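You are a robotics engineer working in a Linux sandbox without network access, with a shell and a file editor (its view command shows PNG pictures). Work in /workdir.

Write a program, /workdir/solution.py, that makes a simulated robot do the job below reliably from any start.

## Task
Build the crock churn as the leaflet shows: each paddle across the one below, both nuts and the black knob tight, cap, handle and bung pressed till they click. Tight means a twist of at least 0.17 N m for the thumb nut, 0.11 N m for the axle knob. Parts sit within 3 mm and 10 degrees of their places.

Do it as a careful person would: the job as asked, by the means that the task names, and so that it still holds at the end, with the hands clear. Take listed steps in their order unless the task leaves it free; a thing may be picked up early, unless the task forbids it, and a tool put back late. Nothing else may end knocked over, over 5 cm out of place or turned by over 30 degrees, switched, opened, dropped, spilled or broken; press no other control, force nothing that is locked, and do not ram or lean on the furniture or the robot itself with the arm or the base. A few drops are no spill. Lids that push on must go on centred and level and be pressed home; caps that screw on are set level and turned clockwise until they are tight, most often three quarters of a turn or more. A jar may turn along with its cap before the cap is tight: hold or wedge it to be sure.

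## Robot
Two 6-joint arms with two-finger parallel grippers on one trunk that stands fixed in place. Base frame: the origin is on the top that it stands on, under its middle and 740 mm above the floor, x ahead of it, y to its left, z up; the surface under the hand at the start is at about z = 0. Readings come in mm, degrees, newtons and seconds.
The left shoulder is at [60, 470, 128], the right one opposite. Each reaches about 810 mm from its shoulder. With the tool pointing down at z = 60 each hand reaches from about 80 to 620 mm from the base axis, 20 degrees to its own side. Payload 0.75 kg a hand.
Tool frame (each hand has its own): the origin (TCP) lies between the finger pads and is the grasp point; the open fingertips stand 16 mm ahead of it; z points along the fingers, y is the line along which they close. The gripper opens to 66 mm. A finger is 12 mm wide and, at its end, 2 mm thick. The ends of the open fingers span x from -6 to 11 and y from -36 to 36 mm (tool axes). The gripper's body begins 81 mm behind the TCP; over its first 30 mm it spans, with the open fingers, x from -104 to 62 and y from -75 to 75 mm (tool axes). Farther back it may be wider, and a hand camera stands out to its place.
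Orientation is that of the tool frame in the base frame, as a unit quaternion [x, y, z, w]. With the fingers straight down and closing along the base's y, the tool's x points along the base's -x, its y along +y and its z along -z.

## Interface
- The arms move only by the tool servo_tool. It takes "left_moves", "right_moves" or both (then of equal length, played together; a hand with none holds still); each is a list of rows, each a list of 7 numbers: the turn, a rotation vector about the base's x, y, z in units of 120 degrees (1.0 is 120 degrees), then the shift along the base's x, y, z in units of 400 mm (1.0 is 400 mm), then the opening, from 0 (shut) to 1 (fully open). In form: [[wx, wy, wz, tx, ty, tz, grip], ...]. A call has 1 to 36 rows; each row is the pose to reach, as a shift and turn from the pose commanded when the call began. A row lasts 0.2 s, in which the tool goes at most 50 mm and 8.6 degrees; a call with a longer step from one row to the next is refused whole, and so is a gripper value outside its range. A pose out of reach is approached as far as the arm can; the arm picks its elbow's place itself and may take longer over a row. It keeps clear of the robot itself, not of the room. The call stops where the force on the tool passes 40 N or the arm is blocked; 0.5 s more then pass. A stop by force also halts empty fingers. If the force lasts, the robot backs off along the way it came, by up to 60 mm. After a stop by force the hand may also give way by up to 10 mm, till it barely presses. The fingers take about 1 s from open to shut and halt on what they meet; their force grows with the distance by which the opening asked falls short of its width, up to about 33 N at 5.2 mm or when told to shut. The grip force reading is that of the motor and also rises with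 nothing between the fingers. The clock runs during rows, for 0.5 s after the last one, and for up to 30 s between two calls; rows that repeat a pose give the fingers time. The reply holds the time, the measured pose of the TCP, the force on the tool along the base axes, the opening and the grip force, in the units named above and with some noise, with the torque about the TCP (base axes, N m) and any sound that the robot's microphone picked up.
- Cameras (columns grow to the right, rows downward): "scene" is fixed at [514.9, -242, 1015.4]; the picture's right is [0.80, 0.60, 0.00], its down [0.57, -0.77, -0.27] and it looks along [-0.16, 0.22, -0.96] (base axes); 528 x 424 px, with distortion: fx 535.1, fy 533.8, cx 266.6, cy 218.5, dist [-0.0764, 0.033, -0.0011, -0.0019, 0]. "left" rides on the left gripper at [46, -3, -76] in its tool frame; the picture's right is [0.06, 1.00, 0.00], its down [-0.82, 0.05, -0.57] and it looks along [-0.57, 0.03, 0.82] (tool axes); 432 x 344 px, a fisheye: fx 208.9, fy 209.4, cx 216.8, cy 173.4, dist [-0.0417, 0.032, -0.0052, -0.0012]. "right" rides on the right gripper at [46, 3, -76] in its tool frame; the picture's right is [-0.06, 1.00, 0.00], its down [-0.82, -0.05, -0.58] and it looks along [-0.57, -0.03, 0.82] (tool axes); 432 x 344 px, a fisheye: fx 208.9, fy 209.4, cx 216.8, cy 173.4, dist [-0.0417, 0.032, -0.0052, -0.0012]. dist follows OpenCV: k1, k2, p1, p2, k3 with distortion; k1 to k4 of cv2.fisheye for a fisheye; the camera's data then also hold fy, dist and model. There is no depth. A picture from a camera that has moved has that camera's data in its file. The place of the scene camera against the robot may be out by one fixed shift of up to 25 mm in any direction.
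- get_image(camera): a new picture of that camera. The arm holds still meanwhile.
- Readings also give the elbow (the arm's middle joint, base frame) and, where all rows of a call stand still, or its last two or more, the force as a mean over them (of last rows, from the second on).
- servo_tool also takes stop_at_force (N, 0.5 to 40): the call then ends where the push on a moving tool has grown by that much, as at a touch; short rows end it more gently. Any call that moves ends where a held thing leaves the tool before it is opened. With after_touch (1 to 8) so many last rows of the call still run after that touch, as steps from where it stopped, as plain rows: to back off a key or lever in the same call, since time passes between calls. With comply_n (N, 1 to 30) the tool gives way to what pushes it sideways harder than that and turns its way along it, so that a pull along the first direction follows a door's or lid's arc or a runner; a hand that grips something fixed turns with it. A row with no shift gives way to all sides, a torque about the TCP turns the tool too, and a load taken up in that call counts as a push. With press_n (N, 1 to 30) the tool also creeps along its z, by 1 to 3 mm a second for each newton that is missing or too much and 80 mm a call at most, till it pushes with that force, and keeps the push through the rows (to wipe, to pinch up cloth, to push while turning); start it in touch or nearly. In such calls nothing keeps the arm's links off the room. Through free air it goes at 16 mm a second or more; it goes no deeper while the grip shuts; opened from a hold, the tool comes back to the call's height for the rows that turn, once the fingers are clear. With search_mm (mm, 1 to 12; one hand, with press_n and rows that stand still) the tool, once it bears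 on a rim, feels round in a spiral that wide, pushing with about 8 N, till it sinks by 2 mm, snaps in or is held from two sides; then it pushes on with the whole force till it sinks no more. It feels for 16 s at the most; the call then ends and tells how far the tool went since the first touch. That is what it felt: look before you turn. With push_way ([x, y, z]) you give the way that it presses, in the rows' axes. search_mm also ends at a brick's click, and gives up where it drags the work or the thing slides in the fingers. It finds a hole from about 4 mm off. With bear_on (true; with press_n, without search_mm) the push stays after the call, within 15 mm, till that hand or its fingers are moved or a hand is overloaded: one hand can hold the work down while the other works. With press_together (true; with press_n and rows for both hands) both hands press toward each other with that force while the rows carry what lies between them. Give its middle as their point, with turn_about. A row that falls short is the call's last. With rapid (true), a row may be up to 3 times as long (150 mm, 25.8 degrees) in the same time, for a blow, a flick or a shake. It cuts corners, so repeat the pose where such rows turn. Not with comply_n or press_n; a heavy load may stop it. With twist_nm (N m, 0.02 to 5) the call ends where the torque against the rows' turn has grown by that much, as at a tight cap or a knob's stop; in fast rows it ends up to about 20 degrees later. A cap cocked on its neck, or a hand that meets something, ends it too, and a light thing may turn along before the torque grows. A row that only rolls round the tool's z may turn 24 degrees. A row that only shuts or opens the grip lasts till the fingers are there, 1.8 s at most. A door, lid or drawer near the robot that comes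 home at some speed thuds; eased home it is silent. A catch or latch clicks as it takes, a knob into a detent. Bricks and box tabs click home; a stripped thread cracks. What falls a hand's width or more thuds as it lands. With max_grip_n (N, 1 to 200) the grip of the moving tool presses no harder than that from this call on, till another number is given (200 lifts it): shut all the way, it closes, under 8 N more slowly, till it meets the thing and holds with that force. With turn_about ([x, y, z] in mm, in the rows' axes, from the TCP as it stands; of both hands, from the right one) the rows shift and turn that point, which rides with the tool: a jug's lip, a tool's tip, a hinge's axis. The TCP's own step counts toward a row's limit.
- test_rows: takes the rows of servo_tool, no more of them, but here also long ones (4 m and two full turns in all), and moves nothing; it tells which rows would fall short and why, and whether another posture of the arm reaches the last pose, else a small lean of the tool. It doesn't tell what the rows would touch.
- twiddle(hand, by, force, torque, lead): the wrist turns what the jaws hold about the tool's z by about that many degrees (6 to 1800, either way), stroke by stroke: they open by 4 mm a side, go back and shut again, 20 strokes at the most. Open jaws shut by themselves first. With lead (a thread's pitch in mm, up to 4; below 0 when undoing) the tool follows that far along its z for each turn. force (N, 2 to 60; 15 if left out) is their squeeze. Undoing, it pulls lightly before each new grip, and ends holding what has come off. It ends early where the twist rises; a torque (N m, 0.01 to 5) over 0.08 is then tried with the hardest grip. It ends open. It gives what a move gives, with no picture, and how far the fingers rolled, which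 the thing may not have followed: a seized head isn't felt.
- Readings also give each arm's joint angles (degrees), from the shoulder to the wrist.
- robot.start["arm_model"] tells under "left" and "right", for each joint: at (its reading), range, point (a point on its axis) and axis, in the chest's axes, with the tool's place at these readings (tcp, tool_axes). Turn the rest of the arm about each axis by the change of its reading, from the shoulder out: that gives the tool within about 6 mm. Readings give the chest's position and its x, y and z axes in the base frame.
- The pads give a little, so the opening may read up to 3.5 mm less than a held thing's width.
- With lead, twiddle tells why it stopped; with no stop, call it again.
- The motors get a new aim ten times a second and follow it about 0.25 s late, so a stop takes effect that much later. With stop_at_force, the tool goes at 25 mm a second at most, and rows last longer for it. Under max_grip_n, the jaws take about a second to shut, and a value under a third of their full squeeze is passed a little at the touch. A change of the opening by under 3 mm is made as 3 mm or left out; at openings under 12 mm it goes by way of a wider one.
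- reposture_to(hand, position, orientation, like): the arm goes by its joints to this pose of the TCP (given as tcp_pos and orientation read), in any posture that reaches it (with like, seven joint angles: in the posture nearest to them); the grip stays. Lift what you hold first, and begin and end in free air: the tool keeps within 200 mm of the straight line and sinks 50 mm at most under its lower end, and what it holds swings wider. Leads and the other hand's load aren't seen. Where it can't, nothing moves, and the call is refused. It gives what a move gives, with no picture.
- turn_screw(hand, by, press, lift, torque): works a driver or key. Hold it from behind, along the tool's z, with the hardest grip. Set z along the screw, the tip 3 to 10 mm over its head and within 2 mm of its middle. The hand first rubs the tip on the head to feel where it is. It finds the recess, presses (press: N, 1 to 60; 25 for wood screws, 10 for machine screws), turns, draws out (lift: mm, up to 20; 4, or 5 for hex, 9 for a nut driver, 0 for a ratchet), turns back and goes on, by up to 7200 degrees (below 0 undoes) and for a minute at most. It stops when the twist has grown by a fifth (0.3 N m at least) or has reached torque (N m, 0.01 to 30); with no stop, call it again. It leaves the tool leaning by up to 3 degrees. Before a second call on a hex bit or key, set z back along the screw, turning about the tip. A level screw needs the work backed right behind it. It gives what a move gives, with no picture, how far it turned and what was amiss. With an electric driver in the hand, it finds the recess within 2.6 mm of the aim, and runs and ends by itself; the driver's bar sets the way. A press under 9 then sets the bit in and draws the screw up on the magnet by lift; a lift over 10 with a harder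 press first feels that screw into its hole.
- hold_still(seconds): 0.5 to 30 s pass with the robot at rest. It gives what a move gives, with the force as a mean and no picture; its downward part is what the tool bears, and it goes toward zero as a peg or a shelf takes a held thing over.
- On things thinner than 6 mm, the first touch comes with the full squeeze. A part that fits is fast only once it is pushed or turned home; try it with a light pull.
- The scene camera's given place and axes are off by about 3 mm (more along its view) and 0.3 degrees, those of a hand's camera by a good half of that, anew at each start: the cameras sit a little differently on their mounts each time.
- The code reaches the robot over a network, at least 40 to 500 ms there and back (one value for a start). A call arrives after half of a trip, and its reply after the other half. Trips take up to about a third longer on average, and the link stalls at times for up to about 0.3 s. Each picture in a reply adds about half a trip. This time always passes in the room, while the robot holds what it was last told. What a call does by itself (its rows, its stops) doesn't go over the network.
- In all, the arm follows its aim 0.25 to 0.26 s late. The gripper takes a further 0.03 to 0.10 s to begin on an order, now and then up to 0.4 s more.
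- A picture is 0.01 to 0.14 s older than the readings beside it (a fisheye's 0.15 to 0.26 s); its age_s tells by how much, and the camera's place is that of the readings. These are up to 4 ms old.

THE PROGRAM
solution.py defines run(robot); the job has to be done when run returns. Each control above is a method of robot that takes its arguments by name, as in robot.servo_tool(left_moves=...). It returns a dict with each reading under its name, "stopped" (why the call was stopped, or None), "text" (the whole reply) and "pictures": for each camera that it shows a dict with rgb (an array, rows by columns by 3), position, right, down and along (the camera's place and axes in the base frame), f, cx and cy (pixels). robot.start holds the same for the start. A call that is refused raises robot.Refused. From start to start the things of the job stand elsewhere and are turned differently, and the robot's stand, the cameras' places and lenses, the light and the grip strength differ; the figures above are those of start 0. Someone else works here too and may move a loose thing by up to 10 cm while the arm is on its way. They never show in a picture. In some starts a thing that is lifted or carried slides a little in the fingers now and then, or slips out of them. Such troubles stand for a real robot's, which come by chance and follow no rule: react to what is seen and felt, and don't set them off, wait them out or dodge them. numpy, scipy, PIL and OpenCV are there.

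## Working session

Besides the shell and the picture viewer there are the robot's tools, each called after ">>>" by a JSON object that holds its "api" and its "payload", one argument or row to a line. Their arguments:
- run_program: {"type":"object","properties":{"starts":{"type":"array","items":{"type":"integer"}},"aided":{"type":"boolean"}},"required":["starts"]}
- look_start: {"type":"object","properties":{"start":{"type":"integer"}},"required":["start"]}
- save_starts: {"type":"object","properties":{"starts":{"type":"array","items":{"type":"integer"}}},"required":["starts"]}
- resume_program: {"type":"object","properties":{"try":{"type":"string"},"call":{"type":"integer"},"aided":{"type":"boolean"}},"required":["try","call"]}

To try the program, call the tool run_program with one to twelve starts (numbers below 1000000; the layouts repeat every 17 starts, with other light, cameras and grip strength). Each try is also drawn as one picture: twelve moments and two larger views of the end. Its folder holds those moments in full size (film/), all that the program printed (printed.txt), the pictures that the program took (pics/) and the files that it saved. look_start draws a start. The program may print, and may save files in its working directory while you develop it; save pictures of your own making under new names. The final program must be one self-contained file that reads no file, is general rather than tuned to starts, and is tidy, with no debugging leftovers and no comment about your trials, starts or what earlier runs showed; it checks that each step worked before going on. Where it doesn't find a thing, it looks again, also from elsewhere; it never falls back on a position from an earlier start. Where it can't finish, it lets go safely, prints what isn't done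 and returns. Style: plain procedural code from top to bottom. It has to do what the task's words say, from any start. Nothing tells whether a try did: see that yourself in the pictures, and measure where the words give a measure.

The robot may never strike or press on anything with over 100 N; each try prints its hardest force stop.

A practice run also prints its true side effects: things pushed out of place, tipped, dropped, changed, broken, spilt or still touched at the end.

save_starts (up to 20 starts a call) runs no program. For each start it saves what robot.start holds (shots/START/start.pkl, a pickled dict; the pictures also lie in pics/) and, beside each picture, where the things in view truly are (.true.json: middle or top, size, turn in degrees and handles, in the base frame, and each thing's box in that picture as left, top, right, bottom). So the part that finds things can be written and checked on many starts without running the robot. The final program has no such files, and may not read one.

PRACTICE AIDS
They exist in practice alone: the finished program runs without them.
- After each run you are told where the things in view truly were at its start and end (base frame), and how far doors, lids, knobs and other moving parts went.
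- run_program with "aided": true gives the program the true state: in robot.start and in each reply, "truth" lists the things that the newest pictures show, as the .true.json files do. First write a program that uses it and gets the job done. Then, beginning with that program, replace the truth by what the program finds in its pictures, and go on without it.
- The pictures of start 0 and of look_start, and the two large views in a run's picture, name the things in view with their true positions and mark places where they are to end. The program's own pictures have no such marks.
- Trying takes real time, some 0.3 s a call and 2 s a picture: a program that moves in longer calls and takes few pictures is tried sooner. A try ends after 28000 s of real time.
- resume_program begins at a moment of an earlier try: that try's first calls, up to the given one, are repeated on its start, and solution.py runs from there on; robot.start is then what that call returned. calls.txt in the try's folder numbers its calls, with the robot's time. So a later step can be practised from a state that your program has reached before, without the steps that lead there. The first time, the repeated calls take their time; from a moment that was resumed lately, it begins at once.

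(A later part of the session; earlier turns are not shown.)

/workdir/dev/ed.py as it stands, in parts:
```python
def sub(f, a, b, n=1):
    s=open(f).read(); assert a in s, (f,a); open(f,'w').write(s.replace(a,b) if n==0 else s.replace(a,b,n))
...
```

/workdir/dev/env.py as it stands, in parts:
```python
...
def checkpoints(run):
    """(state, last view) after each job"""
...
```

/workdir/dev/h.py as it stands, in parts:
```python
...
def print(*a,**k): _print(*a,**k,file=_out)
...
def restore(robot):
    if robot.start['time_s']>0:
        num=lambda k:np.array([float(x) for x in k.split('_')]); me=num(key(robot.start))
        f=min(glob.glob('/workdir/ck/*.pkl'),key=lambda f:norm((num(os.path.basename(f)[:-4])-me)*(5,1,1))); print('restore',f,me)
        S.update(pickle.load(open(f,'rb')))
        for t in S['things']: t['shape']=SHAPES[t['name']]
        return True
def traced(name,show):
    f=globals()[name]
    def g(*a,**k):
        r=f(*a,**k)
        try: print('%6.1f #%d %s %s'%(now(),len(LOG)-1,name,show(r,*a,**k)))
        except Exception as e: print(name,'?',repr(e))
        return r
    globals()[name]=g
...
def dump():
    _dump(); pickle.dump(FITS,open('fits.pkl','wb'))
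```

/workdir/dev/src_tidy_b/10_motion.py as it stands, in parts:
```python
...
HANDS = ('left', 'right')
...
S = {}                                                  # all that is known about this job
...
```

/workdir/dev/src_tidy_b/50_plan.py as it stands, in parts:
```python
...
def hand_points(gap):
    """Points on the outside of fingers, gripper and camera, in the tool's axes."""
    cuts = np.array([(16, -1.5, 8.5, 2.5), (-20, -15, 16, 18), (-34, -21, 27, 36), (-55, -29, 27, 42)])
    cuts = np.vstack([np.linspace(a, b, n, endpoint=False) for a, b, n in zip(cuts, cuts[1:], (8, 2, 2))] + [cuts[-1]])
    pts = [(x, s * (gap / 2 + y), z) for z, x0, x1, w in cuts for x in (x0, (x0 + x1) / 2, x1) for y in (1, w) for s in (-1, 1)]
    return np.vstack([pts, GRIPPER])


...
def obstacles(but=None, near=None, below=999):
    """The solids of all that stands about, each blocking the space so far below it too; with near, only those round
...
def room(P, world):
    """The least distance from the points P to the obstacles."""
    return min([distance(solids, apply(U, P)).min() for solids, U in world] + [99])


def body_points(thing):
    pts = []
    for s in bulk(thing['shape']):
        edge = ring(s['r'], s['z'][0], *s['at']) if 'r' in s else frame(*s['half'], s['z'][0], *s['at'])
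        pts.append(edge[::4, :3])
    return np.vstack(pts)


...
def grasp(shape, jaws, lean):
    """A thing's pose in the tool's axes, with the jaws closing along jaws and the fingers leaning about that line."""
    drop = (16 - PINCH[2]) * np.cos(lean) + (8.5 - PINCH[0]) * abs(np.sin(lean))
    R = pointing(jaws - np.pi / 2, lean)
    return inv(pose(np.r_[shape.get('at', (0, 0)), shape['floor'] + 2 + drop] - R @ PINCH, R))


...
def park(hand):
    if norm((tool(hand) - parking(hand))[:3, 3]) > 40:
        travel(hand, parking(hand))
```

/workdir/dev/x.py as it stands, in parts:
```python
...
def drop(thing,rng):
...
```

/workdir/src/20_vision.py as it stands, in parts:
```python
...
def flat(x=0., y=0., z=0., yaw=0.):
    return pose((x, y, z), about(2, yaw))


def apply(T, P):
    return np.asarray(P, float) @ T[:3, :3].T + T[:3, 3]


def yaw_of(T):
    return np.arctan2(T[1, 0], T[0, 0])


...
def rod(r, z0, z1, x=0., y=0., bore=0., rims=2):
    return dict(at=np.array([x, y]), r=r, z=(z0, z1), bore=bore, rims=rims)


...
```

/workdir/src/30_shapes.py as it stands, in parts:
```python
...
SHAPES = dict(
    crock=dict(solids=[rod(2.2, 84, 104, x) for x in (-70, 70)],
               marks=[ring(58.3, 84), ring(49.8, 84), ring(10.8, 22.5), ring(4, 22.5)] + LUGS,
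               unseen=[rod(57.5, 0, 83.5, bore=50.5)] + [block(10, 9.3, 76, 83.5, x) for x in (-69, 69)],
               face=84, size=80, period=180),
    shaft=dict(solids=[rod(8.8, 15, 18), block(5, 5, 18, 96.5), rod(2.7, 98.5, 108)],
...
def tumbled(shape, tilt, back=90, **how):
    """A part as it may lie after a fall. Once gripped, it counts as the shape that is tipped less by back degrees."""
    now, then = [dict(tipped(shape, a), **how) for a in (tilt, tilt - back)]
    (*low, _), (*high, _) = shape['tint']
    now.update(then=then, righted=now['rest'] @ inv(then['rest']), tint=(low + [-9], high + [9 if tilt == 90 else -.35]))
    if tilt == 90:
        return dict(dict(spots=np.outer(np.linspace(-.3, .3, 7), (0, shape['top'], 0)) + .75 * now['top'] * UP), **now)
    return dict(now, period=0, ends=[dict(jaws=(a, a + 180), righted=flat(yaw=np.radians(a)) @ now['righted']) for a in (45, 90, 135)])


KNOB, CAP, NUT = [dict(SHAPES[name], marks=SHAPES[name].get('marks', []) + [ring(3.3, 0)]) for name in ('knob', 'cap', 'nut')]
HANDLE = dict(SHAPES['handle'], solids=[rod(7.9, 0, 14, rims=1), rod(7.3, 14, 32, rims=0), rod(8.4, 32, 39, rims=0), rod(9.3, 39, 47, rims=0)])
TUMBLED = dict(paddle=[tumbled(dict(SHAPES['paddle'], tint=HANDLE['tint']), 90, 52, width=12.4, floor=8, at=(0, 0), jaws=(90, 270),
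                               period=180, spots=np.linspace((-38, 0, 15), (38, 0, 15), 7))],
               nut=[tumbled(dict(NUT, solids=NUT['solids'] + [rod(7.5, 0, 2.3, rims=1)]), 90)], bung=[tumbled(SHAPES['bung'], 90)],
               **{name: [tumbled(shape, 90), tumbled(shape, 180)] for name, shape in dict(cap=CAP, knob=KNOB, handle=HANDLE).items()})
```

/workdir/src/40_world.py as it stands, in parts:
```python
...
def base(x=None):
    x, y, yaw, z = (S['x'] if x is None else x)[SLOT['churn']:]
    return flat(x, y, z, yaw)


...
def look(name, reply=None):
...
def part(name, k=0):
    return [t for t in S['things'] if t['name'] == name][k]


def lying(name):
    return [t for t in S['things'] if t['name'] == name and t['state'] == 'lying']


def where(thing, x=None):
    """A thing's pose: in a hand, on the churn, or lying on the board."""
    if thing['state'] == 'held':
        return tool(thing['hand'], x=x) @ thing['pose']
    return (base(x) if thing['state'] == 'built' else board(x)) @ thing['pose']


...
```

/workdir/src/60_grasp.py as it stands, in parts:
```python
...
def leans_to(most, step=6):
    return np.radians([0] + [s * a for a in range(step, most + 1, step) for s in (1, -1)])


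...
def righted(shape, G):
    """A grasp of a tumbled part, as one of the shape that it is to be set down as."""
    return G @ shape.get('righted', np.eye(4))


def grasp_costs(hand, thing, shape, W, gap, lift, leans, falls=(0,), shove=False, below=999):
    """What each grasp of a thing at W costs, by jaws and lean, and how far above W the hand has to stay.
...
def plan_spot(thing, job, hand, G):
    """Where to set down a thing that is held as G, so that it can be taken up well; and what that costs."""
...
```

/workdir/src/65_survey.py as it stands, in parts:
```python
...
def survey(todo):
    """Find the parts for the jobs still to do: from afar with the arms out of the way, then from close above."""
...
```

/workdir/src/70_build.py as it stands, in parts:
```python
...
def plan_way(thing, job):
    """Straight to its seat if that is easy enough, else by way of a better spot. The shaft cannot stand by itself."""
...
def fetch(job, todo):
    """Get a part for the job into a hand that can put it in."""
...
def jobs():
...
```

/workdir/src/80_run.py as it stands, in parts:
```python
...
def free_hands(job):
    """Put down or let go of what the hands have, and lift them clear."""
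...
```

```bash
cd /workdir; cat mk; cat dev/x.py; cat dev/ed.py; echo ------; cat /tmp/t2.py; echo ------; cat /tmp/t4.py; echo -----; cat dev/env.py; ls runs | tail -30
```

```text
#!/bin/sh
cd /workdir; cat src/*.py dev/truthworld.py dev/spy.py dev/h.py dev/$1.py > solution.py; python -m py_compile solution.py
_run=run
def _L(): return ' '.join('%s %.2f %s'%(t['name'],t.get('score',0),(inv(base())@where(t))[:3,3].round().astype(int).tolist()+[round(np.degrees(yaw_of(inv(base())@where(t))))]) for t in S['things'] if t['state']=='lying')
traced('survey',lambda r,*a:'cpu %.0f %s'%(time.process_time(),_L()))
traced('find_ground',lambda r,v:'%s board %s leaflet %s'%(r,B(where(part('board'))),B(where(part('leaflet')))))
traced('get_bearings',lambda r,v:'board %s leaflet %s'%(B(where(part('board'))),B(where(part('leaflet')))))
traced('look_at_seat',lambda r,j:'%.2f %s'%(r[0],B(where(r[1]))))
traced('calibrate',lambda r,h:'%s %.2f %s'%(h,r[1],np.degrees(S['x'][SLOT[h]:][:9]).round(1)))
traced('recover',lambda r,j,t,d:'%s finished %s'%((j['thing'] or {}).get('state'),j['finished']))
traced('plan_way',lambda r,t,j:'%s %s cost %.0f %s'%(t['name'],r.get('hand'),r['cost'],'relay gap %.0f'%r['gap'] if 'spot' in r else ''))
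_put_in=put_in; _recover=recover; _insist=insist
def loud(f):
    def g(*a):
        try: return f(*a)
        except Exception as e:
            tb=[x.name for x in traceback.extract_tb(e.__traceback__) if x.name not in('g',)]
            print('TROUBLE',repr(e) if not isinstance(e,Trouble) else e,'@',now(),'#%d'%(len(LOG)-1),'/'.join(tb),extra(S['reply'])); raise
    return g
put_in=loud(_put_in); recover=loud(_recover)
def insist(job,todo):
    print('-----',14-len(todo),job['name']); r=_insist(job,todo)
    if r and CK: S['todo']=todo[1:]; checkpoint(job['name'])
    return r
def run(robot):
    robot=Spy(robot)
    try:
        if robot.start['time_s']>0:
            S['robot']=robot; restore(robot); S['calls0']=0; todo=S['todo']
            for j in todo: j['finish']=globals()[j['finish']] if isinstance(j['finish'],str) else j['finish']
            while len(todo)>LEFT and insist(todo[0],todo): todo.pop(0)
            for h in HANDS: park(h)
        else: _run(robot)
        look('scene')
    except Exception: print(traceback.format_exc()); _print('CRASH',traceback.format_exc()[-300:])
    finally: dump()
def checkpoint(tag):
    d={k:v for k,v in S.items() if k not in('robot',)}; d['todo']=[dict(j,finish=j['finish'].__name__) for j in d['todo']]
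    n=max(i for i,x in enumerate(LOG) if 'left_tcp_pos' in x[2])
    pickle.dump(d,open('/workdir/ck/%s.pkl'%key(S['reply']),'wb')); print('== CHECKPOINT',tag,'call',n,'t',now())
CK=True; LEFT=0
traced('find_stud',lambda r,j:'%s'%part('crock')['pose'][:2,3])
def tell(tag):
    look('scene'); t=LOG[-1][2].get('truth') or []
    print(tag,'; '.join('%s %s tilt %s z %s'%(NAMES[x['name']],x['centre'],x.get('tilt'),x['foot_top_z']) for x in t if x['name'] in NAMES and (x.get('tilt') or 0)>3))
def drop(thing,rng):
    shape=thing['shape']; leans=np.radians([-42,42,-24,24,0]); best=(np.inf,)
    for hand in HANDS:
        c=grasp_costs(hand,thing,shape,where(thing),shape['width']+18,45,leans)[0]+np.array([0,0,60,60,100])
        i,j=np.unravel_index(c.argmin(),c.shape)
        if c[i,j]<best[0]: best=(c[i,j],hand,i,j)
    if not np.isfinite(best[0]): return print('cannot',thing['name'])
    _,hand,i,j=best
    for _ in range(3):
        way=dict(hand=hand,shape=shape,grasp=grasp(shape,np.radians(shape['jaws'][i]),leans[j]),gap=shape['width']+18)
        if take_up(thing,way): break
    else: return
    T0=tool(hand); want=rng.choice([40,70,95,130]); h=rng.uniform(40,110)
    for tilt in range(want,0,-10):
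        opts=[]
        for s in (1,-1):
            for yaw in range(0,360,20):
                R=about(2,np.radians(yaw))@T0[:3,:3]@about(1,s*np.radians(tilt))
                p=apply(T0,PINCH)*(1,1,0)+(0,0,h+10+(90 if thing['name']=='shaft' else 0)); T=pose(p,R)@pose(-PINCH)
                pts=hand_points(66)
                if can_reach(hand,T) and apply(T,pts)[:,2].min()>30 and room(apply(T,pts),obstacles())>15: opts.append((np.abs(reading_for(hand,T)-S[hand]['q']).max(),T))
        if opts: break
    travel(hand,raised(T0,80)); travel(hand,min(opts,key=first)[1]); set_jaws(hand,66); S[hand]['held']=None
    S['things']=[t for t in S['things'] if t is not thing]; print('dropped',thing['name'],'tilt',tilt,'h %.0f'%h)
    rise(hand,60)
def _run(robot):
    S.clear(); S.update(robot=robot,slack=0); todo=jobs()
    for hand in HANDS: new_arm(robot.start,hand)
    note(robot.start); get_bearings(robot.start); survey(todo)
    rng=np.random.default_rng(int(abs(robot.start['left_tcp_pos'][0]*10)))
    order=[lying(n)[0] for n in ('wheel','handle','bung','knob','cap')]+lying('nut')+lying('pinion')+sorted(lying('paddle'),key=lambda t:norm((where(t)-base())[:2,3]))[:2]+lying('shaft')
    for t in order:
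        try: drop(t,rng)
        except Trouble as e:
            print('TROUBLE',e)
            for h in HANDS:
                S[h]['held']=None
                if tool(h)[2,3]<200: set_jaws(h,50); rise(h,50)
            S['things']=[x for x in S['things'] if x is not t]
    for h in HANDS: park(h)
    tell('AFTER'); S['todo']=todo; checkpoint('dropped')
    survey(todo); S['todo']=todo; 
    for h in HANDS: park(h)
    checkpoint('surveyed')
def sub(f, a, b, n=1):
    s=open(f).read(); assert a in s, (f,a); open(f,'w').write(s.replace(a,b) if n==0 else s.replace(a,b,n))
def cut(f, a, b, new):
    s=open(f).read(); i=s.index(a); j=s.index(b,i) if b else len(s); open(f,'w').write(s[:i]+new+s[j:])
m,v,sh,w,p,g,b=['/workdir/src/%s.py'%n for n in '10_motion 20_vision 30_shapes 40_world 50_plan 60_grasp 70_build'.split()]
------
exec(open('/workdir/dev/env.py').read())
import re
NAMES={'churn paddle':'paddle','dasher shaft':'shaft','brass pinion':'pinion','crank wheel':'wheel','thumb nut':'nut','shaft cap':'cap','axle knob':'knob','crank handle':'handle','cork bung':'bung'}
def scene(run):
    L=pickle.load(open(f'/workdir/runs/{run}/log.pkl','rb')); txt=open(f'/workdir/runs/{run}/trace.txt').read()
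    n0,n1=[int(x) for x in re.findall(r'CHECKPOINT \w+ call (\d+)',txt)]
    r=L[n1][2]; S.clear(); S.update(pickle.load(open('/workdir/ck/%.2f_%.1f_%.1f.pkl'%(r['time_s'],r['left_tcp_pos'][0],r['right_tcp_pos'][0]),'rb')))
    for t in S['things']: t['shape']=SHAPES[t['name']]
    for j in S['todo']: j['finish']=globals()[j['finish']]
    views=[]; places=sorted(tiles(where(part('board')),BOARD,100),key=lambda P:P[1]); truth={}; cov=S['cov'].copy()
    for c in range(n0+1,n1+1):
        n,k,o=L[c]
        if 'left_tcp_pos' in o: note(o)
        if n=='get_image' and not(views and k['camera']=='scene'):
            v=look(k['camera'],o)
            if k['camera']!='scene':
                C=camera(v); P=min(places,key=lambda P:norm(np.cross(P-C[:3,3],tool(k['camera'])[:3,:3]@(-.34,0,.94)))); v['place']=P
            views.append(v)
            for t in o['truth']:
                if t['name'] in NAMES: truth[(t['name'],*np.round(t['centre'][:2]))]=t
    S['cov']=cov
    return views,list(truth.values())
def near(truth,W):
    t=min(truth,key=lambda t:norm(np.array(t['centre'][:2])-W[:2,3])); d=norm(np.array(t['centre'][:2])-W[:2,3])
    return '%s tilt %s d %.0f yaw %.0f/%.0f'%(NAMES[t['name']],t.get('tilt'),d,t['yaw'],np.degrees(yaw_of(W))) if d<25 else 'nothing %s'%W[:3,3].round()
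if __name__=='__main__':
    run=sys.argv[1]; views,truth=scene(run); out=[]
    for name in TUMBLED:
        t0=time.time(); res=[]
        for shape in [SHAPES[name]]+TUMBLED[name]:
            f=[judged(views,name,shape,W) for v in views[1:] for W in proposals(v,name,shape,1)]
            f.sort(key=lambda t:-t['score']); keep=[]
            for t in f:
                if all(norm((where(t)-where(u))[:2,3])>12 for u in keep): keep.append(t)
            tilt=round(np.degrees(np.arccos(np.clip(shape['rest'][2,2],-1,1)))) if 'rest' in shape else 0
            print(run[4:],name,tilt,' | '.join('%.2f %s'%(t['score'],near(truth,where(t))) for t in keep[:4]),'%.0fs'%(time.time()-t0),flush=True)
            out+=[(name,tilt,t['score'],where(t)) for t in keep[:4]]
    pickle.dump(out,open('/tmp/%s.pkl'%run,'wb'))
------
exec(open('/workdir/dev/env.py').read())
rng=np.random.default_rng(1)
for name,view in checkpoints(sys.argv[1]):
    S['slack']=0; job=S['todo'][0] if S['todo'] else None
    if not job or job['name'] not in TUMBLED or job['name']==name: continue
    t=lying(job['name'])[0]; P0=t['pose']; t0=time.time()
    for shape in TUMBLED[job['name']]:
        res=''
        while len(res.split())<12:
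            t['shape']=shape; t['pose']=part('board')['pose']@flat(rng.uniform(-300,330),rng.uniform(-120,120),0,rng.uniform(0,7))
            if room(apply(where(t),body_points(t)),obstacles(t))<12: continue
            way=plan_way(t,job); res+=' %s'%(way['hand'][0]+'%.0f'%way['cost'] if np.isfinite(way['cost']) else '--')
        print(job['name'],shape['period'],res,'%.0fs'%(time.time()-t0),flush=True)
    t['shape']=SHAPES[t['name']]; t['pose']=P0
-----
import pickle,glob,sys,json,time
for _f in sorted(glob.glob('/workdir/src/*.py')): exec(compile(open(_f).read(),_f,'exec'))
np.set_printoptions(suppress=True,precision=2,linewidth=200)
def loadrun(run):
    L=pickle.load(open(f'/workdir/runs/{run}/log.pkl','rb')); out=[]; last=None
    for i,(n,k,o) in enumerate(L):
        if 'left_tcp_pos' in o: last=o
        if n=='get_image':
            v=as_view(o['pictures'][k['camera']]); v.update(hand=k['camera'],reply=last,truth=o.get('truth'),call=i); out.append(v)
    return L,out
def zoom(rgb,box,sc):
    x0,y0,x1,y1=box
    return cv2.resize(rgb[y0:y1,x0:x1],None,fx=sc,fy=sc,interpolation=cv2.INTER_CUBIC)[...,::-1].copy()
def overlay(v,items,size=440,half=None,label=''):
    uvs=[seen_edges(v,it[0],it[1],it[2] if len(it)>2 else ())[1] for it in items]; uv=np.vstack(uvs)
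    if len(uv)==0: uv=np.array([[216.,172]])
    c=(uv.min(0)+uv.max(0))/2; H,W=v['rgb'].shape[:2]; h=int(half or min(np.ptp(uv,axis=0).max()/2+10,H/2))
    x0=int(np.clip(c[0]-h,0,W-2*h)); y0=int(np.clip(c[1]-h,0,H-2*h)); sc=size/(2*h)
    im=zoom(v['rgb'],(x0,y0,x0+2*h,y0+2*h),sc)
    for u,col in zip(uvs,[(0,255,0),(255,0,255),(255,255,0),(0,0,255)]*9):
        for a,b in u: cv2.circle(im,(int(round((a-x0+.5)*sc-.5)),int(round((b-y0+.5)*sc-.5))),1,col,-1)
    cv2.putText(im,label,(3,14),0,.5,(0,255,255),1)
    return im
def tile(ims,cols,out='/workdir/pics/a.png'):
    H=max(i.shape[0] for i in ims); W=max(i.shape[1] for i in ims)
    ims=[cv2.copyMakeBorder(i,0,H-i.shape[0],0,W-i.shape[1],0) for i in ims]
    while len(ims)%cols: ims.append(ims[0]*0)
    cv2.imwrite(out,np.vstack([np.hstack(ims[i:i+cols]) for i in range(0,len(ims),cols)]))
def tr(truth,name): return [t for t in truth if name in t['name']]
def tpose(t): return flat(t['centre'][0],t['centre'][1],t['foot_top_z'][0],np.radians(t['yaw']))
def bundle(make,par,free,items,reaches=(2.5,2,1.5,1.2,1.2),verbose=True):
    """items: [view,T,spread,prior]; fits dims and poses"""
    global shaded
    par=dict(par); par0=dict(par); real=shaded
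    for reach in reaches:
        A=np.eye(len(free))*.3; b=np.array([par0[k]-par[k] for k in free])*.3; keep=[]
        for it in items:
            v,T,spread,prior=it
            eye=inv(T)[:3,3]; rec=[]
            def sh(s,P,e): rec.append(real(s,P,e)); return rec[-1]
            shaded=sh; E=outline(make(par),eye); shaded=lambda s,P,e: rec[0]
            uv=pixels(v,apply(T,E[:,:3])); al=pixels(v,apply(T,E[:,:3]+.1*E[:,3:]))-uv; n=al[:,::-1]*(1,-1)/(np.linalg.norm(al,axis=1)[:,None]+1e-12)
            Jp=np.column_stack([((pixels(v,apply(T,outline(make({**par,k:par[k]+1e-6}),eye)[:,:3]))-uv)*n).sum(1)/1e-6 for k in free])
            shaded=real
            J=np.column_stack([((pixels(v,apply(nudged(T,d),E[:,:3]))-uv)*n).sum(1)/1e-3 for d in np.eye(6)*1e-3])
            ok=sample(v['clear'],uv,cv2.INTER_NEAREST)>0
            off,st=nearest_edges(v,uv,n,reach); w=ok*np.clip((st-5)/25,0,1)/(1+(off/(.3*reach))**2)/.25
            K=np.diag(1/np.square(spread)); H=J.T@(J*w[:,None])+K; g=J.T@(w*off)+K@apart(T,prior); X=J.T@(Jp*w[:,None])
            A+=Jp.T@(Jp*w[:,None])-X.T@np.linalg.solve(H,X); b+=Jp.T@(w*off)-X.T@np.linalg.solve(H,g); keep.append((H,g,X))
        d=np.linalg.solve(A,b)
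        for k,x in zip(free,d): par[k]+=x
        for it,(H,g,X) in zip(items,keep): it[1]=nudged(it[1],np.linalg.solve(H,g-X@d))
    if verbose: print(' '.join('%s=%.2f(%.2f)'%(k,par[k],s) for k,s in zip(free,np.sqrt(np.diag(inv(A))))))
    return par
def loadfits(run):
    L=pickle.load(open(f'/workdir/runs/{run}/log.pkl','rb')); F=pickle.load(open(f'/workdir/runs/{run}/fits.pkl','rb')); out=[]; views={}
    for f in F:
        if not f['name'] or not f['cam']: continue
        c=f['call']
        while f['cam'] not in L[c][2].get('pictures',{}): c-=1
        if c not in views:
            v=as_view(L[c][2]['pictures'][f['cam']]); v['clear']=np.unpackbits(f['clear'])[:v['clear'].size].reshape(v['clear'].shape); v['truth']=L[c][2].get('truth'); views[c]=v
        f['view']=views[c]; f['run']=run; f['others']=[(SHAPES[n],U) for n,U in f['others'] if n]; out.append(f)
    return L,out
def showfits(F,cols=5,size=380,half=None):
    tile([overlay(f['view'],[(SHAPES[f['name']],f['T'],f['others'])],size,half,'#%d %s %.2f'%(f['call'],f['name'],f['score'])) for f in F],cols)
def tcrop(L,c,name,size=330,mm=30,k=0):
    o=L[c][2]; cam=list(o['pictures'])[0]; pic=o['pictures'][cam]; t=[t for t in o.get('truth',[]) if name in t['name']]
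    if len(t)<=k: return None
    X=apply(inv(camera_pose(pic)),t[k]['centre']); cx,cy=pixels(pic,X).round().astype(int); h=int(mm*pic['f']/norm(X))+8
    rgb=cv2.copyMakeBorder(pic['rgb'],200,200,200,200,0); x0,y0=cx-h+200,cy-h+200
    im=zoom(rgb,(x0,y0,x0+2*h,y0+2*h),size/(2*h)); cv2.putText(im,str(c),(3,14),0,.5,(0,255,255),1); return im
def checkpoints(run):
    """(state, last view) after each job"""
    import re,os
    L=pickle.load(open(f'/workdir/runs/{run}/log.pkl','rb'))
    for m in re.finditer(r'CHECKPOINT (\w+) call (\d+)',open(f'/workdir/runs/{run}/trace.txt').read()):
        n=int(m[2]); r=L[n][2]; f='/workdir/ck/%.2f_%.1f_%.1f.pkl'%(r['time_s'],r['left_tcp_pos'][0],r['right_tcp_pos'][0])
        S.clear(); S.update(pickle.load(open(f,'rb')))
        for t in S['things']: t['shape']=SHAPES[t['name']]
        for j in S['todo']: j['finish']=globals()[j['finish']]
        o=L[n+1]; yield m[1],look(o[1]['camera'],o[2])
def loadpic(f):
    d=json.load(open(f[:-4]+'.json')); d['rgb']=cv2.imread(f)[...,::-1].copy(); return d
036_start253
036_start254
036_start255
036_start256
036_start257
036_start258
036_start259
037_start254
037_start259
038_start254
039_start254
040_start254
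041_start260
041_start261
041_start262
041_start263
041_start264
041_start266
041_start267
041_start268
041_start269
041_start270
041_start271
041_start276
042_start0
042_start1
042_start17
042_start2
042_start3
042_start5
```

```bash
cd /workdir; grep -l "slipped" runs/0[23]*/printed.txt runs/041*/printed.txt 2>/dev/null | while read f; do echo "$f: $(grep -h 'slipped' $f | head -3 | tr '\n' ' ') => $(tail -1 $f | cut -c1-100)"; done; for r in runs/042*; do echo $r; tail -5 $r/printed.txt | cut -c1-220; done
```

```text
runs/036_start256/printed.txt: Trouble with the shaft: the shaft slipped out of the fingers.  => The churn is built.
runs/041_start271/printed.txt: Trouble with the knob: the knob slipped out of the fingers.  => Not done: knob, handle, bung.
runs/042_start0
runs/042_start1
runs/042_start17
runs/042_start2
runs/042_start3
runs/042_start5
```

```bash
cd /workdir; for r in runs/042*; do echo $r; grep -h "AFTER\|CHECKPOINT" $r/trace.txt | cut -c1-700; done; cat dev/h.py; cat dev/u.py | tail -30; cat dev/spy.py
```

```text
runs/042_start0
AFTER shaft [332.0, 212.0, 17.0] tilt 93 z [6.0, 29.0]; paddle [260.0, -153.0, 22.0] tilt 90 z [6.0, 38.0]; paddle [311.0, -181.0, 22.0] tilt 90 z [2.0, 43.0]; cap [517.0, 148.0, 17.0] tilt 180 z [10.0, 24.0]; handle [624.0, 169.0, 19.0] tilt 87 z [5.0, 32.0]; bung [552.0, 198.0, 22.0] tilt 80 z [4.0, 41.0]
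== CHECKPOINT dropped call 201 t 421.4
== CHECKPOINT surveyed call 223 t 485.2
runs/042_start1
AFTER shaft [173.0, -20.0, 27.0] tilt 76 z [5.0, 49.0]; paddle [545.0, -126.0, 17.0] tilt 180 z [10.0, 23.0]; knob [224.0, 229.0, 16.0] tilt 180 z [10.0, 22.0]; handle [190.0, 279.0, 19.0] tilt 87 z [5.0, 32.0]
== CHECKPOINT dropped call 183 t 358.6
== CHECKPOINT surveyed call 205 t 419.9
runs/042_start17
AFTER shaft [366.0, 200.0, 27.0] tilt 78 z [6.0, 47.0]; nut [537.0, 30.0, 16.0] tilt 180 z [10.0, 22.0]; nut [529.0, 72.0, 22.0] tilt 90 z [5.0, 38.0]; knob [579.0, 127.0, 22.0] tilt 87 z [5.0, 39.0]; handle [609.0, 167.0, 19.0] tilt 87 z [5.0, 32.0]; bung [549.0, 190.0, 22.0] tilt 90 z [5.0, 39.0]
== CHECKPOINT dropped call 193 t 451.3
== CHECKPOINT surveyed call 215 t 520.8
runs/042_start2
AFTER shaft [168.0, -25.0, 24.0] tilt 72 z [-2.0, 49.0]; paddle [585.0, -44.0, 12.0] tilt 90 z [-2.0, 27.0]; pinion [265.0, 97.0, 16.0] tilt 180 z [10.0, 22.0]; wheel [92.0, 93.0, 21.0] tilt 180 z [10.0, 32.0]; nut [345.0, 105.0, 16.0] tilt 180 z [10.0, 22.0]; handle [174.0, 248.0, 19.0] tilt 87 z [5.0, 32.0]; bung [161.0, 205.0, 22.0] tilt 90 z [6.0, 38.0]
== CHECKPOINT dropped call 200 t 421.4
== CHECKPOINT surveyed call 222 t 484.8
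runs/042_start3
AFTER wheel [69.0, 137.0, 21.0] tilt 180 z [10.0, 32.0]; nut [270.0, 183.0, 22.0] tilt 90 z [5.0, 38.0]; cap [213.0, 140.0, 17.0] tilt 180 z [10.0, 24.0]; handle [167.0, 271.0, 19.0] tilt 87 z [5.0, 32.0]; bung [157.0, 196.0, 21.0] tilt 66 z [2.0, 41.0]
== CHECKPOINT dropped call 190 t 460.0
== CHECKPOINT surveyed call 212 t 531.0
runs/042_start5
AFTER shaft [186.0, 9.0, 31.0] tilt 90 z [22.0, 40.0]; paddle [453.0, -90.0, 22.0] tilt 90 z [4.0, 40.0]; wheel [73.0, 152.0, 21.0] tilt 180 z [10.0, 32.0]; nut [294.0, 146.0, 16.0] tilt 180 z [10.0, 22.0]; cap [221.0, 140.0, 17.0] tilt 180 z [10.0, 24.0]; knob [231.0, 228.0, 22.0] tilt 87 z [5.0, 39.0]; handle [201.0, 269.0, 19.0] tilt 87 z [5.0, 32.0]; bung [165.0, 190.0, 22.0] tilt 90 z [5.0, 39.0]
== CHECKPOINT dropped call 186 t 372.6
== CHECKPOINT surveyed call 208 t 433.8
import traceback, glob
_out=open('trace.txt','w',buffering=1); _print=print
def print(*a,**k): _print(*a,**k,file=_out)
def now(): return S['reply']['time_s']
def B(T): 
    D=inv(base())@T; return '[%.1f %.1f %.1f | tilt %.1f %.1f yaw %.1f]'%(*D[:3,3],*np.degrees(D[:2,2]),np.degrees(yaw_of(D)))
def key(r): return '%.2f_%.1f_%.1f'%(r['time_s'],r['left_tcp_pos'][0],r['right_tcp_pos'][0])
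def checkpoint(tag):
    note(S['robot'].hold_still(seconds=.5))
    d={k:v for k,v in S.items() if k not in('robot',)}
    pickle.dump(d,open('/workdir/ck/%s.pkl'%key(S['reply']),'wb')); print('== CHECKPOINT',tag,'call',S['calls0']+len(LOG)-1,'t',now()); dump()
def restore(robot):
    if robot.start['time_s']>0:
        num=lambda k:np.array([float(x) for x in k.split('_')]); me=num(key(robot.start))
        f=min(glob.glob('/workdir/ck/*.pkl'),key=lambda f:norm((num(os.path.basename(f)[:-4])-me)*(5,1,1))); print('restore',f,me)
        S.update(pickle.load(open(f,'rb')))
        for t in S['things']: t['shape']=SHAPES[t['name']]
        return True
def traced(name,show):
    f=globals()[name]
    def g(*a,**k):
        r=f(*a,**k)
        try: print('%6.1f #%d %s %s'%(now(),len(LOG)-1,name,show(r,*a,**k)))
        except Exception as e: print(name,'?',repr(e))
        return r
    globals()[name]=g
def truths(name=None):
    for n,k,o in LOG[::-1]:
        if n=='get_image' and o.get('truth'):
            c=[t for t in o['truth'] if t['name']=='churn crock']
            if c: S['tc']=flat(*c[0]['centre'][:2],10,np.radians(c[0]['yaw']))
            if 'tc' not in S: return ''
            return '; '.join('%s %s yaw %.0f tilt %s z %s'%(NAMES[t['name']],apply(inv(S['tc']),t['centre'])[:2].round(1),wrap(t['yaw']-np.degrees(yaw_of(S['tc'])),360),t['tilt'],np.array(t['foot_top_z'])-10) for t in o['truth'] if t['name'] in NAMES and NAMES[t['name']]==name)
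    return ''
def G_(T): 
    D=T@np.diag([1,-1,-1,1]); return '%s rot %s'%(T[:3,3].round(2),np.degrees(np.r_[D[:2,2],yaw_of(D)]).round(1))
def extra(r): return [l for l in r['text'].split('\n') if not l.startswith(('left_','right_','time_s','chest','truth')) and l.strip() and 'joints allow' not in l]
traced('see_lying',lambda r,v,t,*a:'%s %s %.2f %s'%(t['name'],r,t.get('score',0),B(where(t))))
traced('see_held',lambda r,v,t,*a:'%s %.2f %s gap %.1f'%(t['name'],r,G_(t['pose']),S[t['hand']]['gap']))
traced('see_landmark',lambda r,*a:'%.2f %s'%(r,np.r_[S['x'][24:26],np.degrees(S['x'][26]),S['x'][27]].round(1)))
traced('see_built',lambda r,v,t,*a:'%s %.2f %s'%(t['name'],r,B(where(t))))
traced('settle',lambda r,h,T,p,*a:'askew %s'%(np.degrees(apart(tool(h,wrist_for(h,T,p)),T)[3:]).round(1)))
def held_(h):
    t=S[h]['held']; return B(where(t)) if t else 'tool '+B(tool(h))
def _dip(r,h,T,p,height=0.,*a,**k):
    q=S[h]['q'].copy(); q[1]=wrist_for(h,T,p)[1]; e=T[:3,:3].T@(apply(tool(h,q),p)-apply(T,p))
    return 'h %.1f at %.1f err %.2f %.2f -> %s Fz %.0f %s'%(height,(apply(tool(h),p)-apply(T,p))[2],e[0],e[1],held_(h),r[h+'_wrist_force'][2],extra(r) or '')
traced('dip',_dip)
traced('touch',lambda r,t,j,dx,dy:'%s %s %s -> %.1f (entry %.1f)'%(t['name'],dx,dy,r,j['entry']))
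#traced('see_turn',lambda r,v,t:'%s %.2f %s TRUTH %s'%(t['name'],r,B(where(t)),truths(t['name'])))
traced('check',lambda r,t,j:'%s %s TRUTH %s'%(t['name'],r and '%.2f %s %s'%(r[0],r[1][:3].round(1),np.degrees(r[1][3:]).round(1)),truths(t['name'])))
def _go(r,h,T,*a,**k):
    t=S[h]['held']
    return '%s miss %s F %s %s %s'%(h,(inv(base())[:3,:3]@(tool(h)[:3,3]-T[:3,3])).round(1),r[h+'_wrist_force'],B(where(t)) if t else '',extra(r) or '')
traced('go',_go)
traced('travel',lambda r,h,T,*a,**k:'%s miss %s'%(h,(tool(h)[:3,3]-T[:3,3]).round(1)))
traced('set_jaws',lambda r,h,g,**k:'%.1f -> %.1f %s'%(g,S[h]['gap'],extra(S['reply']) or ''))
traced('plan_direct',lambda r,*a:'%s %.0f'%(r.get('hand'),r['cost'])) if 0 else 0
def _roll(r,hand,by,*a,**k):
    R=S['reply']; arm=S[hand]
    return 'by %.0f roll %.1f Tz %.2f gap %.1f gf %.1f tool %s %s'%(by,np.degrees(arm['q'][5]),r,arm['gap'],R[hand+'_grip_force'],B(tool(hand)),extra(R) or '')
traced('roll',_roll)
_send=send
def send(hand,aims,grips=None,**k):
    r=_send(hand,aims,grips,**k)
    if 'press_n' in k: print('%6.1f #%d press %s %s F %s gap %.1f %s'%(now(),len(LOG)-1,k['press_n'],held_(hand),r[hand+'_wrist_force'],S[hand]['gap'],extra(r)))
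    return r
traced('bear_down',lambda r,h,f:'%s %s F %s gap %.1f %s'%(f,held_(h),r[h+'_wrist_force'],S[h]['gap'],extra(r) or ''))
def begin(robot):
    robot=Spy(robot); S['robot']=robot; st=robot.start
    if restore(robot):
        S['calls0']=0; return
    for h in HANDS: new_arm(st,h)
    note(st); S['calls0']=0; S['done']=0
    start_filter(st); unfold(); look('scene'); world_from_truth(LOG[-1][2]['truth'])
FITS=[]
_fit=fit
def fit(view,shape,T,spread,others=(),*a,**k):
    r=_fit(view,shape,T,spread,others,*a,**k)
    nm=lambda s:([n for n,x in SHAPES.items() if x is s]+[None])[0]
    FITS.append(dict(call=len(LOG)-1,name=nm(shape),T0=T,T=r[0],score=r[2],spread=spread,prior=k.get('prior'),others=[(nm(s),U) for s,U in others],clear=np.packbits(view['clear']),cam=view.get('name'),C=camera(view) if 'name' in view else None,base=base()))
    return r
_dump=dump
def dump():
    _dump(); pickle.dump(FITS,open('fits.pkl','wb'))
def loud(f):
    def g(*a):
        try: return f(*a)
        except Exception as e:
            tb=[x.name for x in traceback.extract_tb(e.__traceback__) if x.name not in('g',)]
            print('TROUBLE',repr(e) if not isinstance(e,Trouble) else e,'@',now(),'#%d'%(len(LOG)-1),'/'.join(tb),extra(S['reply'])); raise
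    return g
put_in=loud(_put_in); recover=loud(_recover)
def insist(job,todo):
    print('-----',14-len(todo),job['name']); r=_insist(job,todo)
    if r and CK: S['todo']=todo[1:]; checkpoint(job['name'])
    return r
def run(robot):
    robot=Spy(robot)
    try:
        if robot.start['time_s']>0:
            S['robot']=robot; restore(robot); S['calls0']=0; todo=S['todo']
            for j in todo: j['finish']=globals()[j['finish']] if isinstance(j['finish'],str) else j['finish']
            while len(todo)>LEFT and insist(todo[0],todo): todo.pop(0)
            for h in HANDS: park(h)
        else: _run(robot)
        look('scene')
    except Exception: print(traceback.format_exc()); _print('CRASH',traceback.format_exc()[-300:])
    finally: dump()
def checkpoint(tag):
    d={k:v for k,v in S.items() if k not in('robot',)}; d['todo']=[dict(j,finish=j['finish'].__name__) for j in d['todo']]
    n=max(i for i,x in enumerate(LOG) if 'left_tcp_pos' in x[2])
    pickle.dump(d,open('/workdir/ck/%s.pkl'%key(S['reply']),'wb')); print('== CHECKPOINT',tag,'call',n,'t',now())
CK=True; LEFT=0
traced('find_stud',lambda r,j:'%s'%part('crock')['pose'][:2,3])
import pickle, os, time
LOG=[]
class Spy:
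    def __init__(s, r):
        s.r=r; s.start=r.start; s.Refused=r.Refused
        LOG.append(('start',{},r.start))
    def __getattr__(s, n):
        f=getattr(s.r,n)
        def g(**k):
            o=f(**k); LOG.append((n,k,o)); return o
        return g
def dump():
    pickle.dump(LOG,open('log.pkl','wb'))
np.set_printoptions(suppress=True,precision=2,linewidth=200)
```

```bash
cd /workdir; python - <<'E'
exec(open('/workdir/dev/ed.py').read())
sub(sh,"ends=[dict(jaws=(a, a + 180), righted=","ends=[dict(width=now['width'], jaws=(a, a + 180), righted=")
sub(sh,"""nut=[tumbled(dict(NUT, solids=NUT['solids'] + [rod(7.5, 0, 2.3, rims=1)]), 90)], bung=[tumbled(SHAPES['bung'], 90)],
               **{name: [tumbled(shape, 90), tumbled(shape, 180)] for name, shape in dict(cap=CAP, knob=KNOB, handle=HANDLE).items()})""",
"""nut=[tumbled(dict(NUT, solids=NUT['solids'] + [rod(7.5, 0, 2.3, rims=1)]), 90, 52)],
               cap=[tumbled(CAP, 90, 56), tumbled(CAP, 180)], knob=[tumbled(KNOB, 90, 52), tumbled(KNOB, 180)],
               handle=[tumbled(HANDLE, 90), tumbled(HANDLE, 180)], bung=[tumbled(SHAPES['bung'], 90, 76)])""")
E
ls runs | grep -E "^03[3-5]"; (timeout 560 python /tmp/t4.py 034_start240 > /tmp/o1 2>&1 &  timeout 560 python /tmp/t4.py 034_start238 > /tmp/o2 2>&1; wait); cat /tmp/o1 /tmp/o2
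```

```text
033_start228
034_start235
034_start236
034_start237
034_start238
034_start239
034_start240
034_start241
034_start242
034_start243
034_start244
034_start245
034_start246
035_start239
paddle 180  l674 l656 r151 r142 r104 -- r114 l667 r105 l662 r135 l658 8s
nut 360  -- -- l85 r89 -- -- -- -- l85 r92 l86 -- 5s
cap 360  l86 -- -- r125 -- -- l85 -- -- l82 l86 l86 12s
cap 0  -- l117 l118 r140 r128 l118 r125 l119 r117 l124 l118 l128 18s
knob 360  -- r108 -- l83 -- l97 l81 -- -- l82 -- l86 6s
knob 0  l123 l122 l133 l117 r119 l114 l114 l116 l116 r118 r116 l114 12s
handle 360  l113 -- l106 l124 l112 -- r119 l106 l114 l118 l109 -- 12s
handle 0  -- -- -- r162 l119 r132 l117 l119 l117 l121 l122 r160 18s
bung 360  -- -- -- l100 l112 l104 l102 r135 l99 -- l107 l105 13s
paddle 180  r91 r93 -- r113 -- r91 l97 r94 -- r96 -- r103 27s
nut 360  l83 -- r78 -- r78 r81 l78 r76 -- r76 r83 -- 6s
cap 360  r95 -- r104 r100 l89 l100 r95 l83 l92 -- r97 -- 15s
cap 0  r132 -- r124 r132 r129 r124 r125 r127 r128 r130 -- r125 24s
knob 360  l86 l103 l78 r563 l93 r558 r571 l76 -- l78 l85 l109 7s
knob 0  r666 r661 l113 l112 -- r661 r671 l112 l111 -- r670 r664 10s
handle 360  -- r113 r110 r121 l118 l119 r110 r126 -- -- l107 -- 7s
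handle 0  l113 l132 r133 -- r681 r679 -- l117 l112 l116 l126 l117 14s
bung 360  r105 r123 l114 r97 -- r103 r116 -- r99 -- -- l101 11s
```

```bash
cd /workdir; cat > /tmp/t5.py <<'E'
exec(open('/workdir/dev/env.py').read())
for name in TUMBLED:
    for shape in TUMBLED[name]:
        pts=hand_points(shape['width']+10)
        for jaws in shape['jaws']:
            out=[]
            for lean in range(-54,55,9):
                G=grasp(shape,np.radians(jaws),np.radians(lean)); U=righted(shape,G)
                lows=[apply(inv(X),pts)[:,2].min() for X in (G,U)]
                out.append('%d:%.0f/%.0f(%.0f)'%(lean,lows[0]-shape['floor'],lows[1],np.degrees(np.arccos(-inv(U)[2,2]))))
            print(name,shape['period'],jaws,' '.join(out))
E
python /tmp/t5.py
```

```text
paddle 180 90 -54:-22/-37(69) -45:-0/-24(64) -36:3/-10(60) -27:3/-4(57) -18:3/-0(54) -9:2/0(53) 0:2/0(52) 9:2/0(53) 18:2/-0(54) 27:2/-4(57) 36:2/-8(60) 45:2/-12(64) 54:2/-19(69)
paddle 180 270 -54:-22/-37(69) -45:-0/-24(64) -36:3/-10(60) -27:3/-4(57) -18:3/-0(54) -9:2/0(53) 0:2/0(52) 9:2/0(53) 18:2/-0(54) 27:2/-4(57) 36:2/-8(60) 45:2/-12(64) 54:2/-19(69)
nut 360 0 -54:-22/-113(106) -45:-0/-102(97) -36:3/-89(88) -27:3/-73(79) -18:3/-55(70) -9:2/-36(61) 0:2/-15(52) 9:2/6(43) 18:2/7(34) 27:2/7(25) 36:2/7(16) 45:2/8(7) 54:2/8(2)
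nut 360 180 -54:-22/8(2) -45:-0/8(7) -36:3/7(16) -27:3/6(25) -18:3/5(34) -9:2/5(43) 0:2/4(52) 9:2/-1(61) 18:2/-16(70) 27:2/-31(79) 36:2/-44(88) 45:2/-57(97) 54:2/-68(106)
cap 360 0 -54:-22/-117(110) -45:-0/-108(101) -36:3/-96(92) -27:3/-81(83) -18:3/-64(74) -9:2/-45(65) 0:2/-25(56) 9:2/-3(47) 18:2/6(38) 27:2/7(29) 36:2/7(20) 45:2/8(11) 54:2/8(2)
cap 360 180 -54:-22/8(2) -45:-0/7(11) -36:3/6(20) -27:3/6(29) -18:3/5(38) -9:2/5(47) 0:2/4(56) 9:2/-8(65) 18:2/-23(74) 27:2/-37(83) 36:2/-50(92) 45:2/-62(101) 54:2/-73(110)
cap 0 0 -54:-22/-127(144) -45:-0/-131(135) -36:3/-131(126) -27:3/-127(117) -18:3/-121(108) -9:2/-111(99) 0:2/-98(90) 9:2/-82(81) 18:2/-64(72) 27:2/-45(63) 36:2/-24(54) 45:2/-2(45) 54:2/2(36)
cap 0 180 -54:-22/0(36) -45:-0/0(45) -36:3/0(54) -27:3/-9(63) -18:3/-24(72) -9:2/-39(81) 0:2/-53(90) 9:2/-65(99) 18:2/-76(108) 27:2/-86(117) 36:2/-93(126) 45:2/-98(135) 54:2/-100(144)
knob 360 0 -54:-22/-113(106) -45:-0/-102(97) -36:3/-89(88) -27:3/-73(79) -18:3/-55(70) -9:2/-36(61) 0:2/-15(52) 9:2/6(43) 18:2/7(34) 27:2/7(25) 36:2/7(16) 45:2/8(7) 54:2/8(2)
knob 360 180 -54:-22/8(2) -45:-0/8(7) -36:3/7(16) -27:3/6(25) -18:3/5(34) -9:2/5(43) 0:2/4(52) 9:2/-1(61) 18:2/-16(70) 27:2/-31(79) 36:2/-44(88) 45:2/-57(97) 54:2/-68(106)
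knob 0 0 -54:-22/-124(144) -45:-0/-128(135) -36:3/-128(126) -27:3/-124(117) -18:3/-117(108) -9:2/-107(99) 0:2/-94(90) 9:2/-79(81) 18:2/-61(72) 27:2/-42(63) 36:2/-21(54) 45:2/1(45) 54:2/5(36)
knob 0 180 -54:-22/4(36) -45:-0/4(45) -36:3/4(54) -27:3/-6(63) -18:3/-21(72) -9:2/-36(81) 0:2/-50(90) 9:2/-62(99) 18:2/-73(108) 27:2/-82(117) 36:2/-90(126) 45:2/-94(135) 54:2/-97(144)
handle 360 0 -54:-22/-102(144) -45:-0/-106(135) -36:3/-106(126) -27:3/-102(117) -18:3/-95(108) -9:2/-85(99) 0:2/-72(90) 9:2/-57(81) 18:2/-39(72) 27:2/-20(63) 36:2/1(54) 45:2/23(45) 54:2/27(36)
handle 360 180 -54:-22/26(36) -45:-0/26(45) -36:3/26(54) -27:3/16(63) -18:3/1(72) -9:2/-14(81) 0:2/-28(90) 9:2/-40(99) 18:2/-51(108) 27:2/-60(117) 36:2/-68(126) 45:2/-72(135) 54:2/-75(144)
handle 0 0 -54:-22/-127(144) -45:-0/-131(135) -36:3/-131(126) -27:3/-127(117) -18:3/-120(108) -9:2/-110(99) 0:2/-97(90) 9:2/-82(81) 18:2/-64(72) 27:2/-45(63) 36:2/-24(54) 45:2/-2(45) 54:2/2(36)
handle 0 180 -54:-22/1(36) -45:-0/1(45) -36:3/1(54) -27:3/-9(63) -18:3/-24(72) -9:2/-39(81) 0:2/-52(90) 9:2/-65(99) 18:2/-76(108) 27:2/-85(117) 36:2/-93(126) 45:2/-97(135) 54:2/-100(144)
bung 360 0 -54:-22/-118(130) -45:-0/-116(121) -36:3/-111(112) -27:3/-102(103) -18:3/-91(94) -9:2/-77(85) 0:2/-60(76) 9:2/-41(67) 18:2/-20(58) 27:2/1(49) 36:2/15(40) 45:2/15(31) 54:2/15(22)
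bung 360 180 -54:-22/14(22) -45:-0/14(31) -36:3/13(40) -27:3/13(49) -18:3/13(58) -9:2/-3(67) 0:2/-18(76) 9:2/-33(85) 18:2/-45(94) 27:2/-57(103) 36:2/-67(112) 45:2/-76(121) 54:2/-82(130)
```

```bash
cd /workdir; cat > /tmp/t6.py <<'E'
exec(open('/workdir/dev/env.py').read())
rng=np.random.default_rng(1)
for name,view in checkpoints(sys.argv[1]):
    S['slack']=0; job=S['todo'][0] if S['todo'] else None
    if not job or job['name'] not in ('nut','knob') or job['name']==name: continue
    t=lying(job['name'])[0]; P0=t['pose']; t0=time.time()
    shape=TUMBLED[job['name']][0]; n=0
    while n<12:
        t['shape']=shape; t['pose']=part('board')['pose']@flat(rng.uniform(-300,330),rng.uniform(-120,120),0,rng.uniform(0,7))
        if room(apply(where(t),body_points(t)),obstacles(t))<12: continue
        n+=1
        way=plan_way(t,job); leans=leans_to(54,3); out=''
        for hand in HANDS:
            take=grasp_costs(hand,t,shape,where(t),shape['width']+10,45,leans,shove=True)[0]
            i,j=np.unravel_index(take.argmin(),take.shape)
            out+=' | %s n=%d'%(hand,np.isfinite(take).sum())
            if np.isfinite(take[i,j]):
                G=grasp(shape,np.radians(shape['jaws'][i]),leans[j])
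                out+=' jaws %d lean %.0f take %.0f put %.0f'%(shape['jaws'][i],np.degrees(leans[j]),take[i,j],plan_spot(t,job,hand,righted(shape,G))[0])
        print(job['name'],where(t)[:2,3].round(),'rel',(inv(base())@where(t))[:2,3].round(),'%.0f'%way['cost'],out,flush=True)
    t['shape']=SHAPES[t['name']]; t['pose']=P0
E
python /tmp/t6.py 034_start240
```

```text
nut [447.  27.] rel [ -23. -147.] 82  | left n=32 jaws 0 lean 6 take 26 put 56 | right n=0
nut [339.  82.] rel [  92. -108.] 136  | left n=1 jaws 0 lean 54 take 95 put 41 | right n=0
nut [193.  51.] rel [172.  18.] 88  | left n=5 jaws 180 lean 0 take 26 put 62 | right n=5 jaws 180 lean 0 take 36 put 60
nut [265.  54.] rel [123. -36.] 99  | left n=19 jaws 0 lean 27 take 51 put 49 | right n=0
nut [ 605. -215.] rel [-306.  -92.] 117  | left n=0 | right n=17 jaws 180 lean -33 take 71 put 46
nut [ 504. -150.] rel [-190.  -65.] 87  | left n=0 | right n=4 jaws 180 lean 6 take 24 put 62
nut [196. 179.] rel [260. -74.] 100  | left n=31 jaws 180 lean -6 take 35 put 59 | right n=0
nut [ 587. -144.] rel [-243. -128.] 94  | left n=0 | right n=18 jaws 0 lean 30 take 48 put 47
nut [518. -87.] rel [-154. -119.] 128  | left n=0 | right n=0
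nut [ 573. -127.] rel [-221. -131.] inf  | left n=0 | right n=0
nut [195.  88.] rel [196.  -9.] 87  | left n=34 jaws 180 lean 0 take 25 put 62 | right n=0
nut [ 392. -184.] rel [-136.   39.] inf  | left n=0 | right n=0
knob [106. 141.] rel [295.  47.] 83  | left n=29 jaws 180 lean 0 take 19 put 64 | right n=0
knob [214. 157.] rel [241. -48.] 86  | left n=35 jaws 180 lean 0 take 23 put 64 | right n=0
knob [ 489. -120.] rel [-147.  -92.] 85  | left n=0 | right n=1 jaws 0 lean 6 take 29 put 56
knob [ 547. -188.] rel [-236.  -96.] 95  | left n=0 | right n=2 jaws 180 lean 9 take 32 put 63
knob [ 537. -311.] rel [-327.  -11.] 81  | left n=0 | right n=31 jaws 0 lean 6 take 25 put 56
knob [135. 110.] rel [252.  43.] 83  | left n=35 jaws 180 lean 0 take 19 put 64 | right n=0
knob [ 386. -195.] rel [-142.   35.] inf  | left n=0 | right n=0
knob [460. -26.] rel [ -56. -128.] inf  | left n=0 | right n=0
knob [142.  84.] rel [228.  54.] 83  | left n=35 jaws 0 lean 6 take 25 put 59 | right n=1 jaws 180 lean 9 take 91 put 63
knob [ 618. -211.] rel [-299. -136.] inf  | left n=0 | right n=0
knob [ 494. -145.] rel [-170.  -81.] 85  | left n=0 | right n=4 jaws 180 lean 6 take 23 put 62
knob [ 447. -129.] rel [-128.  -53.] inf  | left n=0 | right n=0
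```

```bash
cd /workdir; python - <<'E'
s=open('dev/x.py').read()
s=s[:s.index('def drop(')]
s+='''
def truth_now():
    for h in HANDS: park(h)
    look('scene'); return [dict(t,name=NAMES[t['name']]) for t in LOG[-1][2]['truth'] if t['name'] in NAMES]
def kinds(): return ' '.join('%s@%s'%(t['name'],round(np.degrees(np.arccos(np.clip(t['shape']['rest'][2,2],-1,1))))) for t in S['things'] if 'rest' in t['shape'])
traced('survey',lambda r,*a:'VARIANTS '+kinds())
def run(robot):
    robot=Spy(robot)
    try:
        S['robot']=robot; restore(robot); S['calls0']=0
        Z=dict(shaft=8,plate=84.5,wheel=94.5,crock=0)
        for name in ('knob','nut','cap','bung','handle','paddle'):
            T=truth_now(); bad=[t for t in T if t['name']==name and 20<(t.get('tilt') or 0) and not (name in('nut','paddle') and t['tilt']>150)]
            if not bad: continue
            all_=jobs(); job=[j for j in all_ if j['name']==name][0]
            job['rel']=flat(0,45.5*(job['on']=='wheel'),Z[job['on']])@job['rel']; job['on']='crock'
            up=[t['name'] for t in T if (t.get('tilt') or 0)<20 or t['name']==name or (t['name'] in('paddle','nut','pinion') and t['tilt']>150)]
            todo=[job]; up.remove(name)
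            for j in all_:
                if j is not job and j['name'] in up: todo.append(j); up.remove(j['name'])
            print('=====',name,[(t['centre'],t['tilt'],t['yaw']) for t in bad])
            try:
                survey(todo)
                c=[t for t in lying(name) if 'rest' in t['shape']]
                if not c: print('RESULT',name,bad[0]['tilt'],'not seen as tumbled',len(lying(name))); continue
                job['thing']=c[0]; print('at',where(c[0])[:3,3].round(),np.degrees(yaw_of(where(c[0]))).round())
                fetch(job,todo); free_hands(job)
            except Trouble as e:
                print('TROUBLE',e,traceback.format_exc()[-400:])
                try: free_hands(job)
                except Trouble as e: print('TROUBLE2',e)
            print('RESULT',name,bad[0]['tilt'],'->',[(t['centre'],t['tilt']) for t in truth_now() if t['name']==name]); dump()
    except Exception: print(traceback.format_exc()); _print('CRASH',traceback.format_exc()[-300:])
    finally: dump()
'''
open('dev/y.py','w').write(s)
E
./mk y
```

```text
(no output)
```

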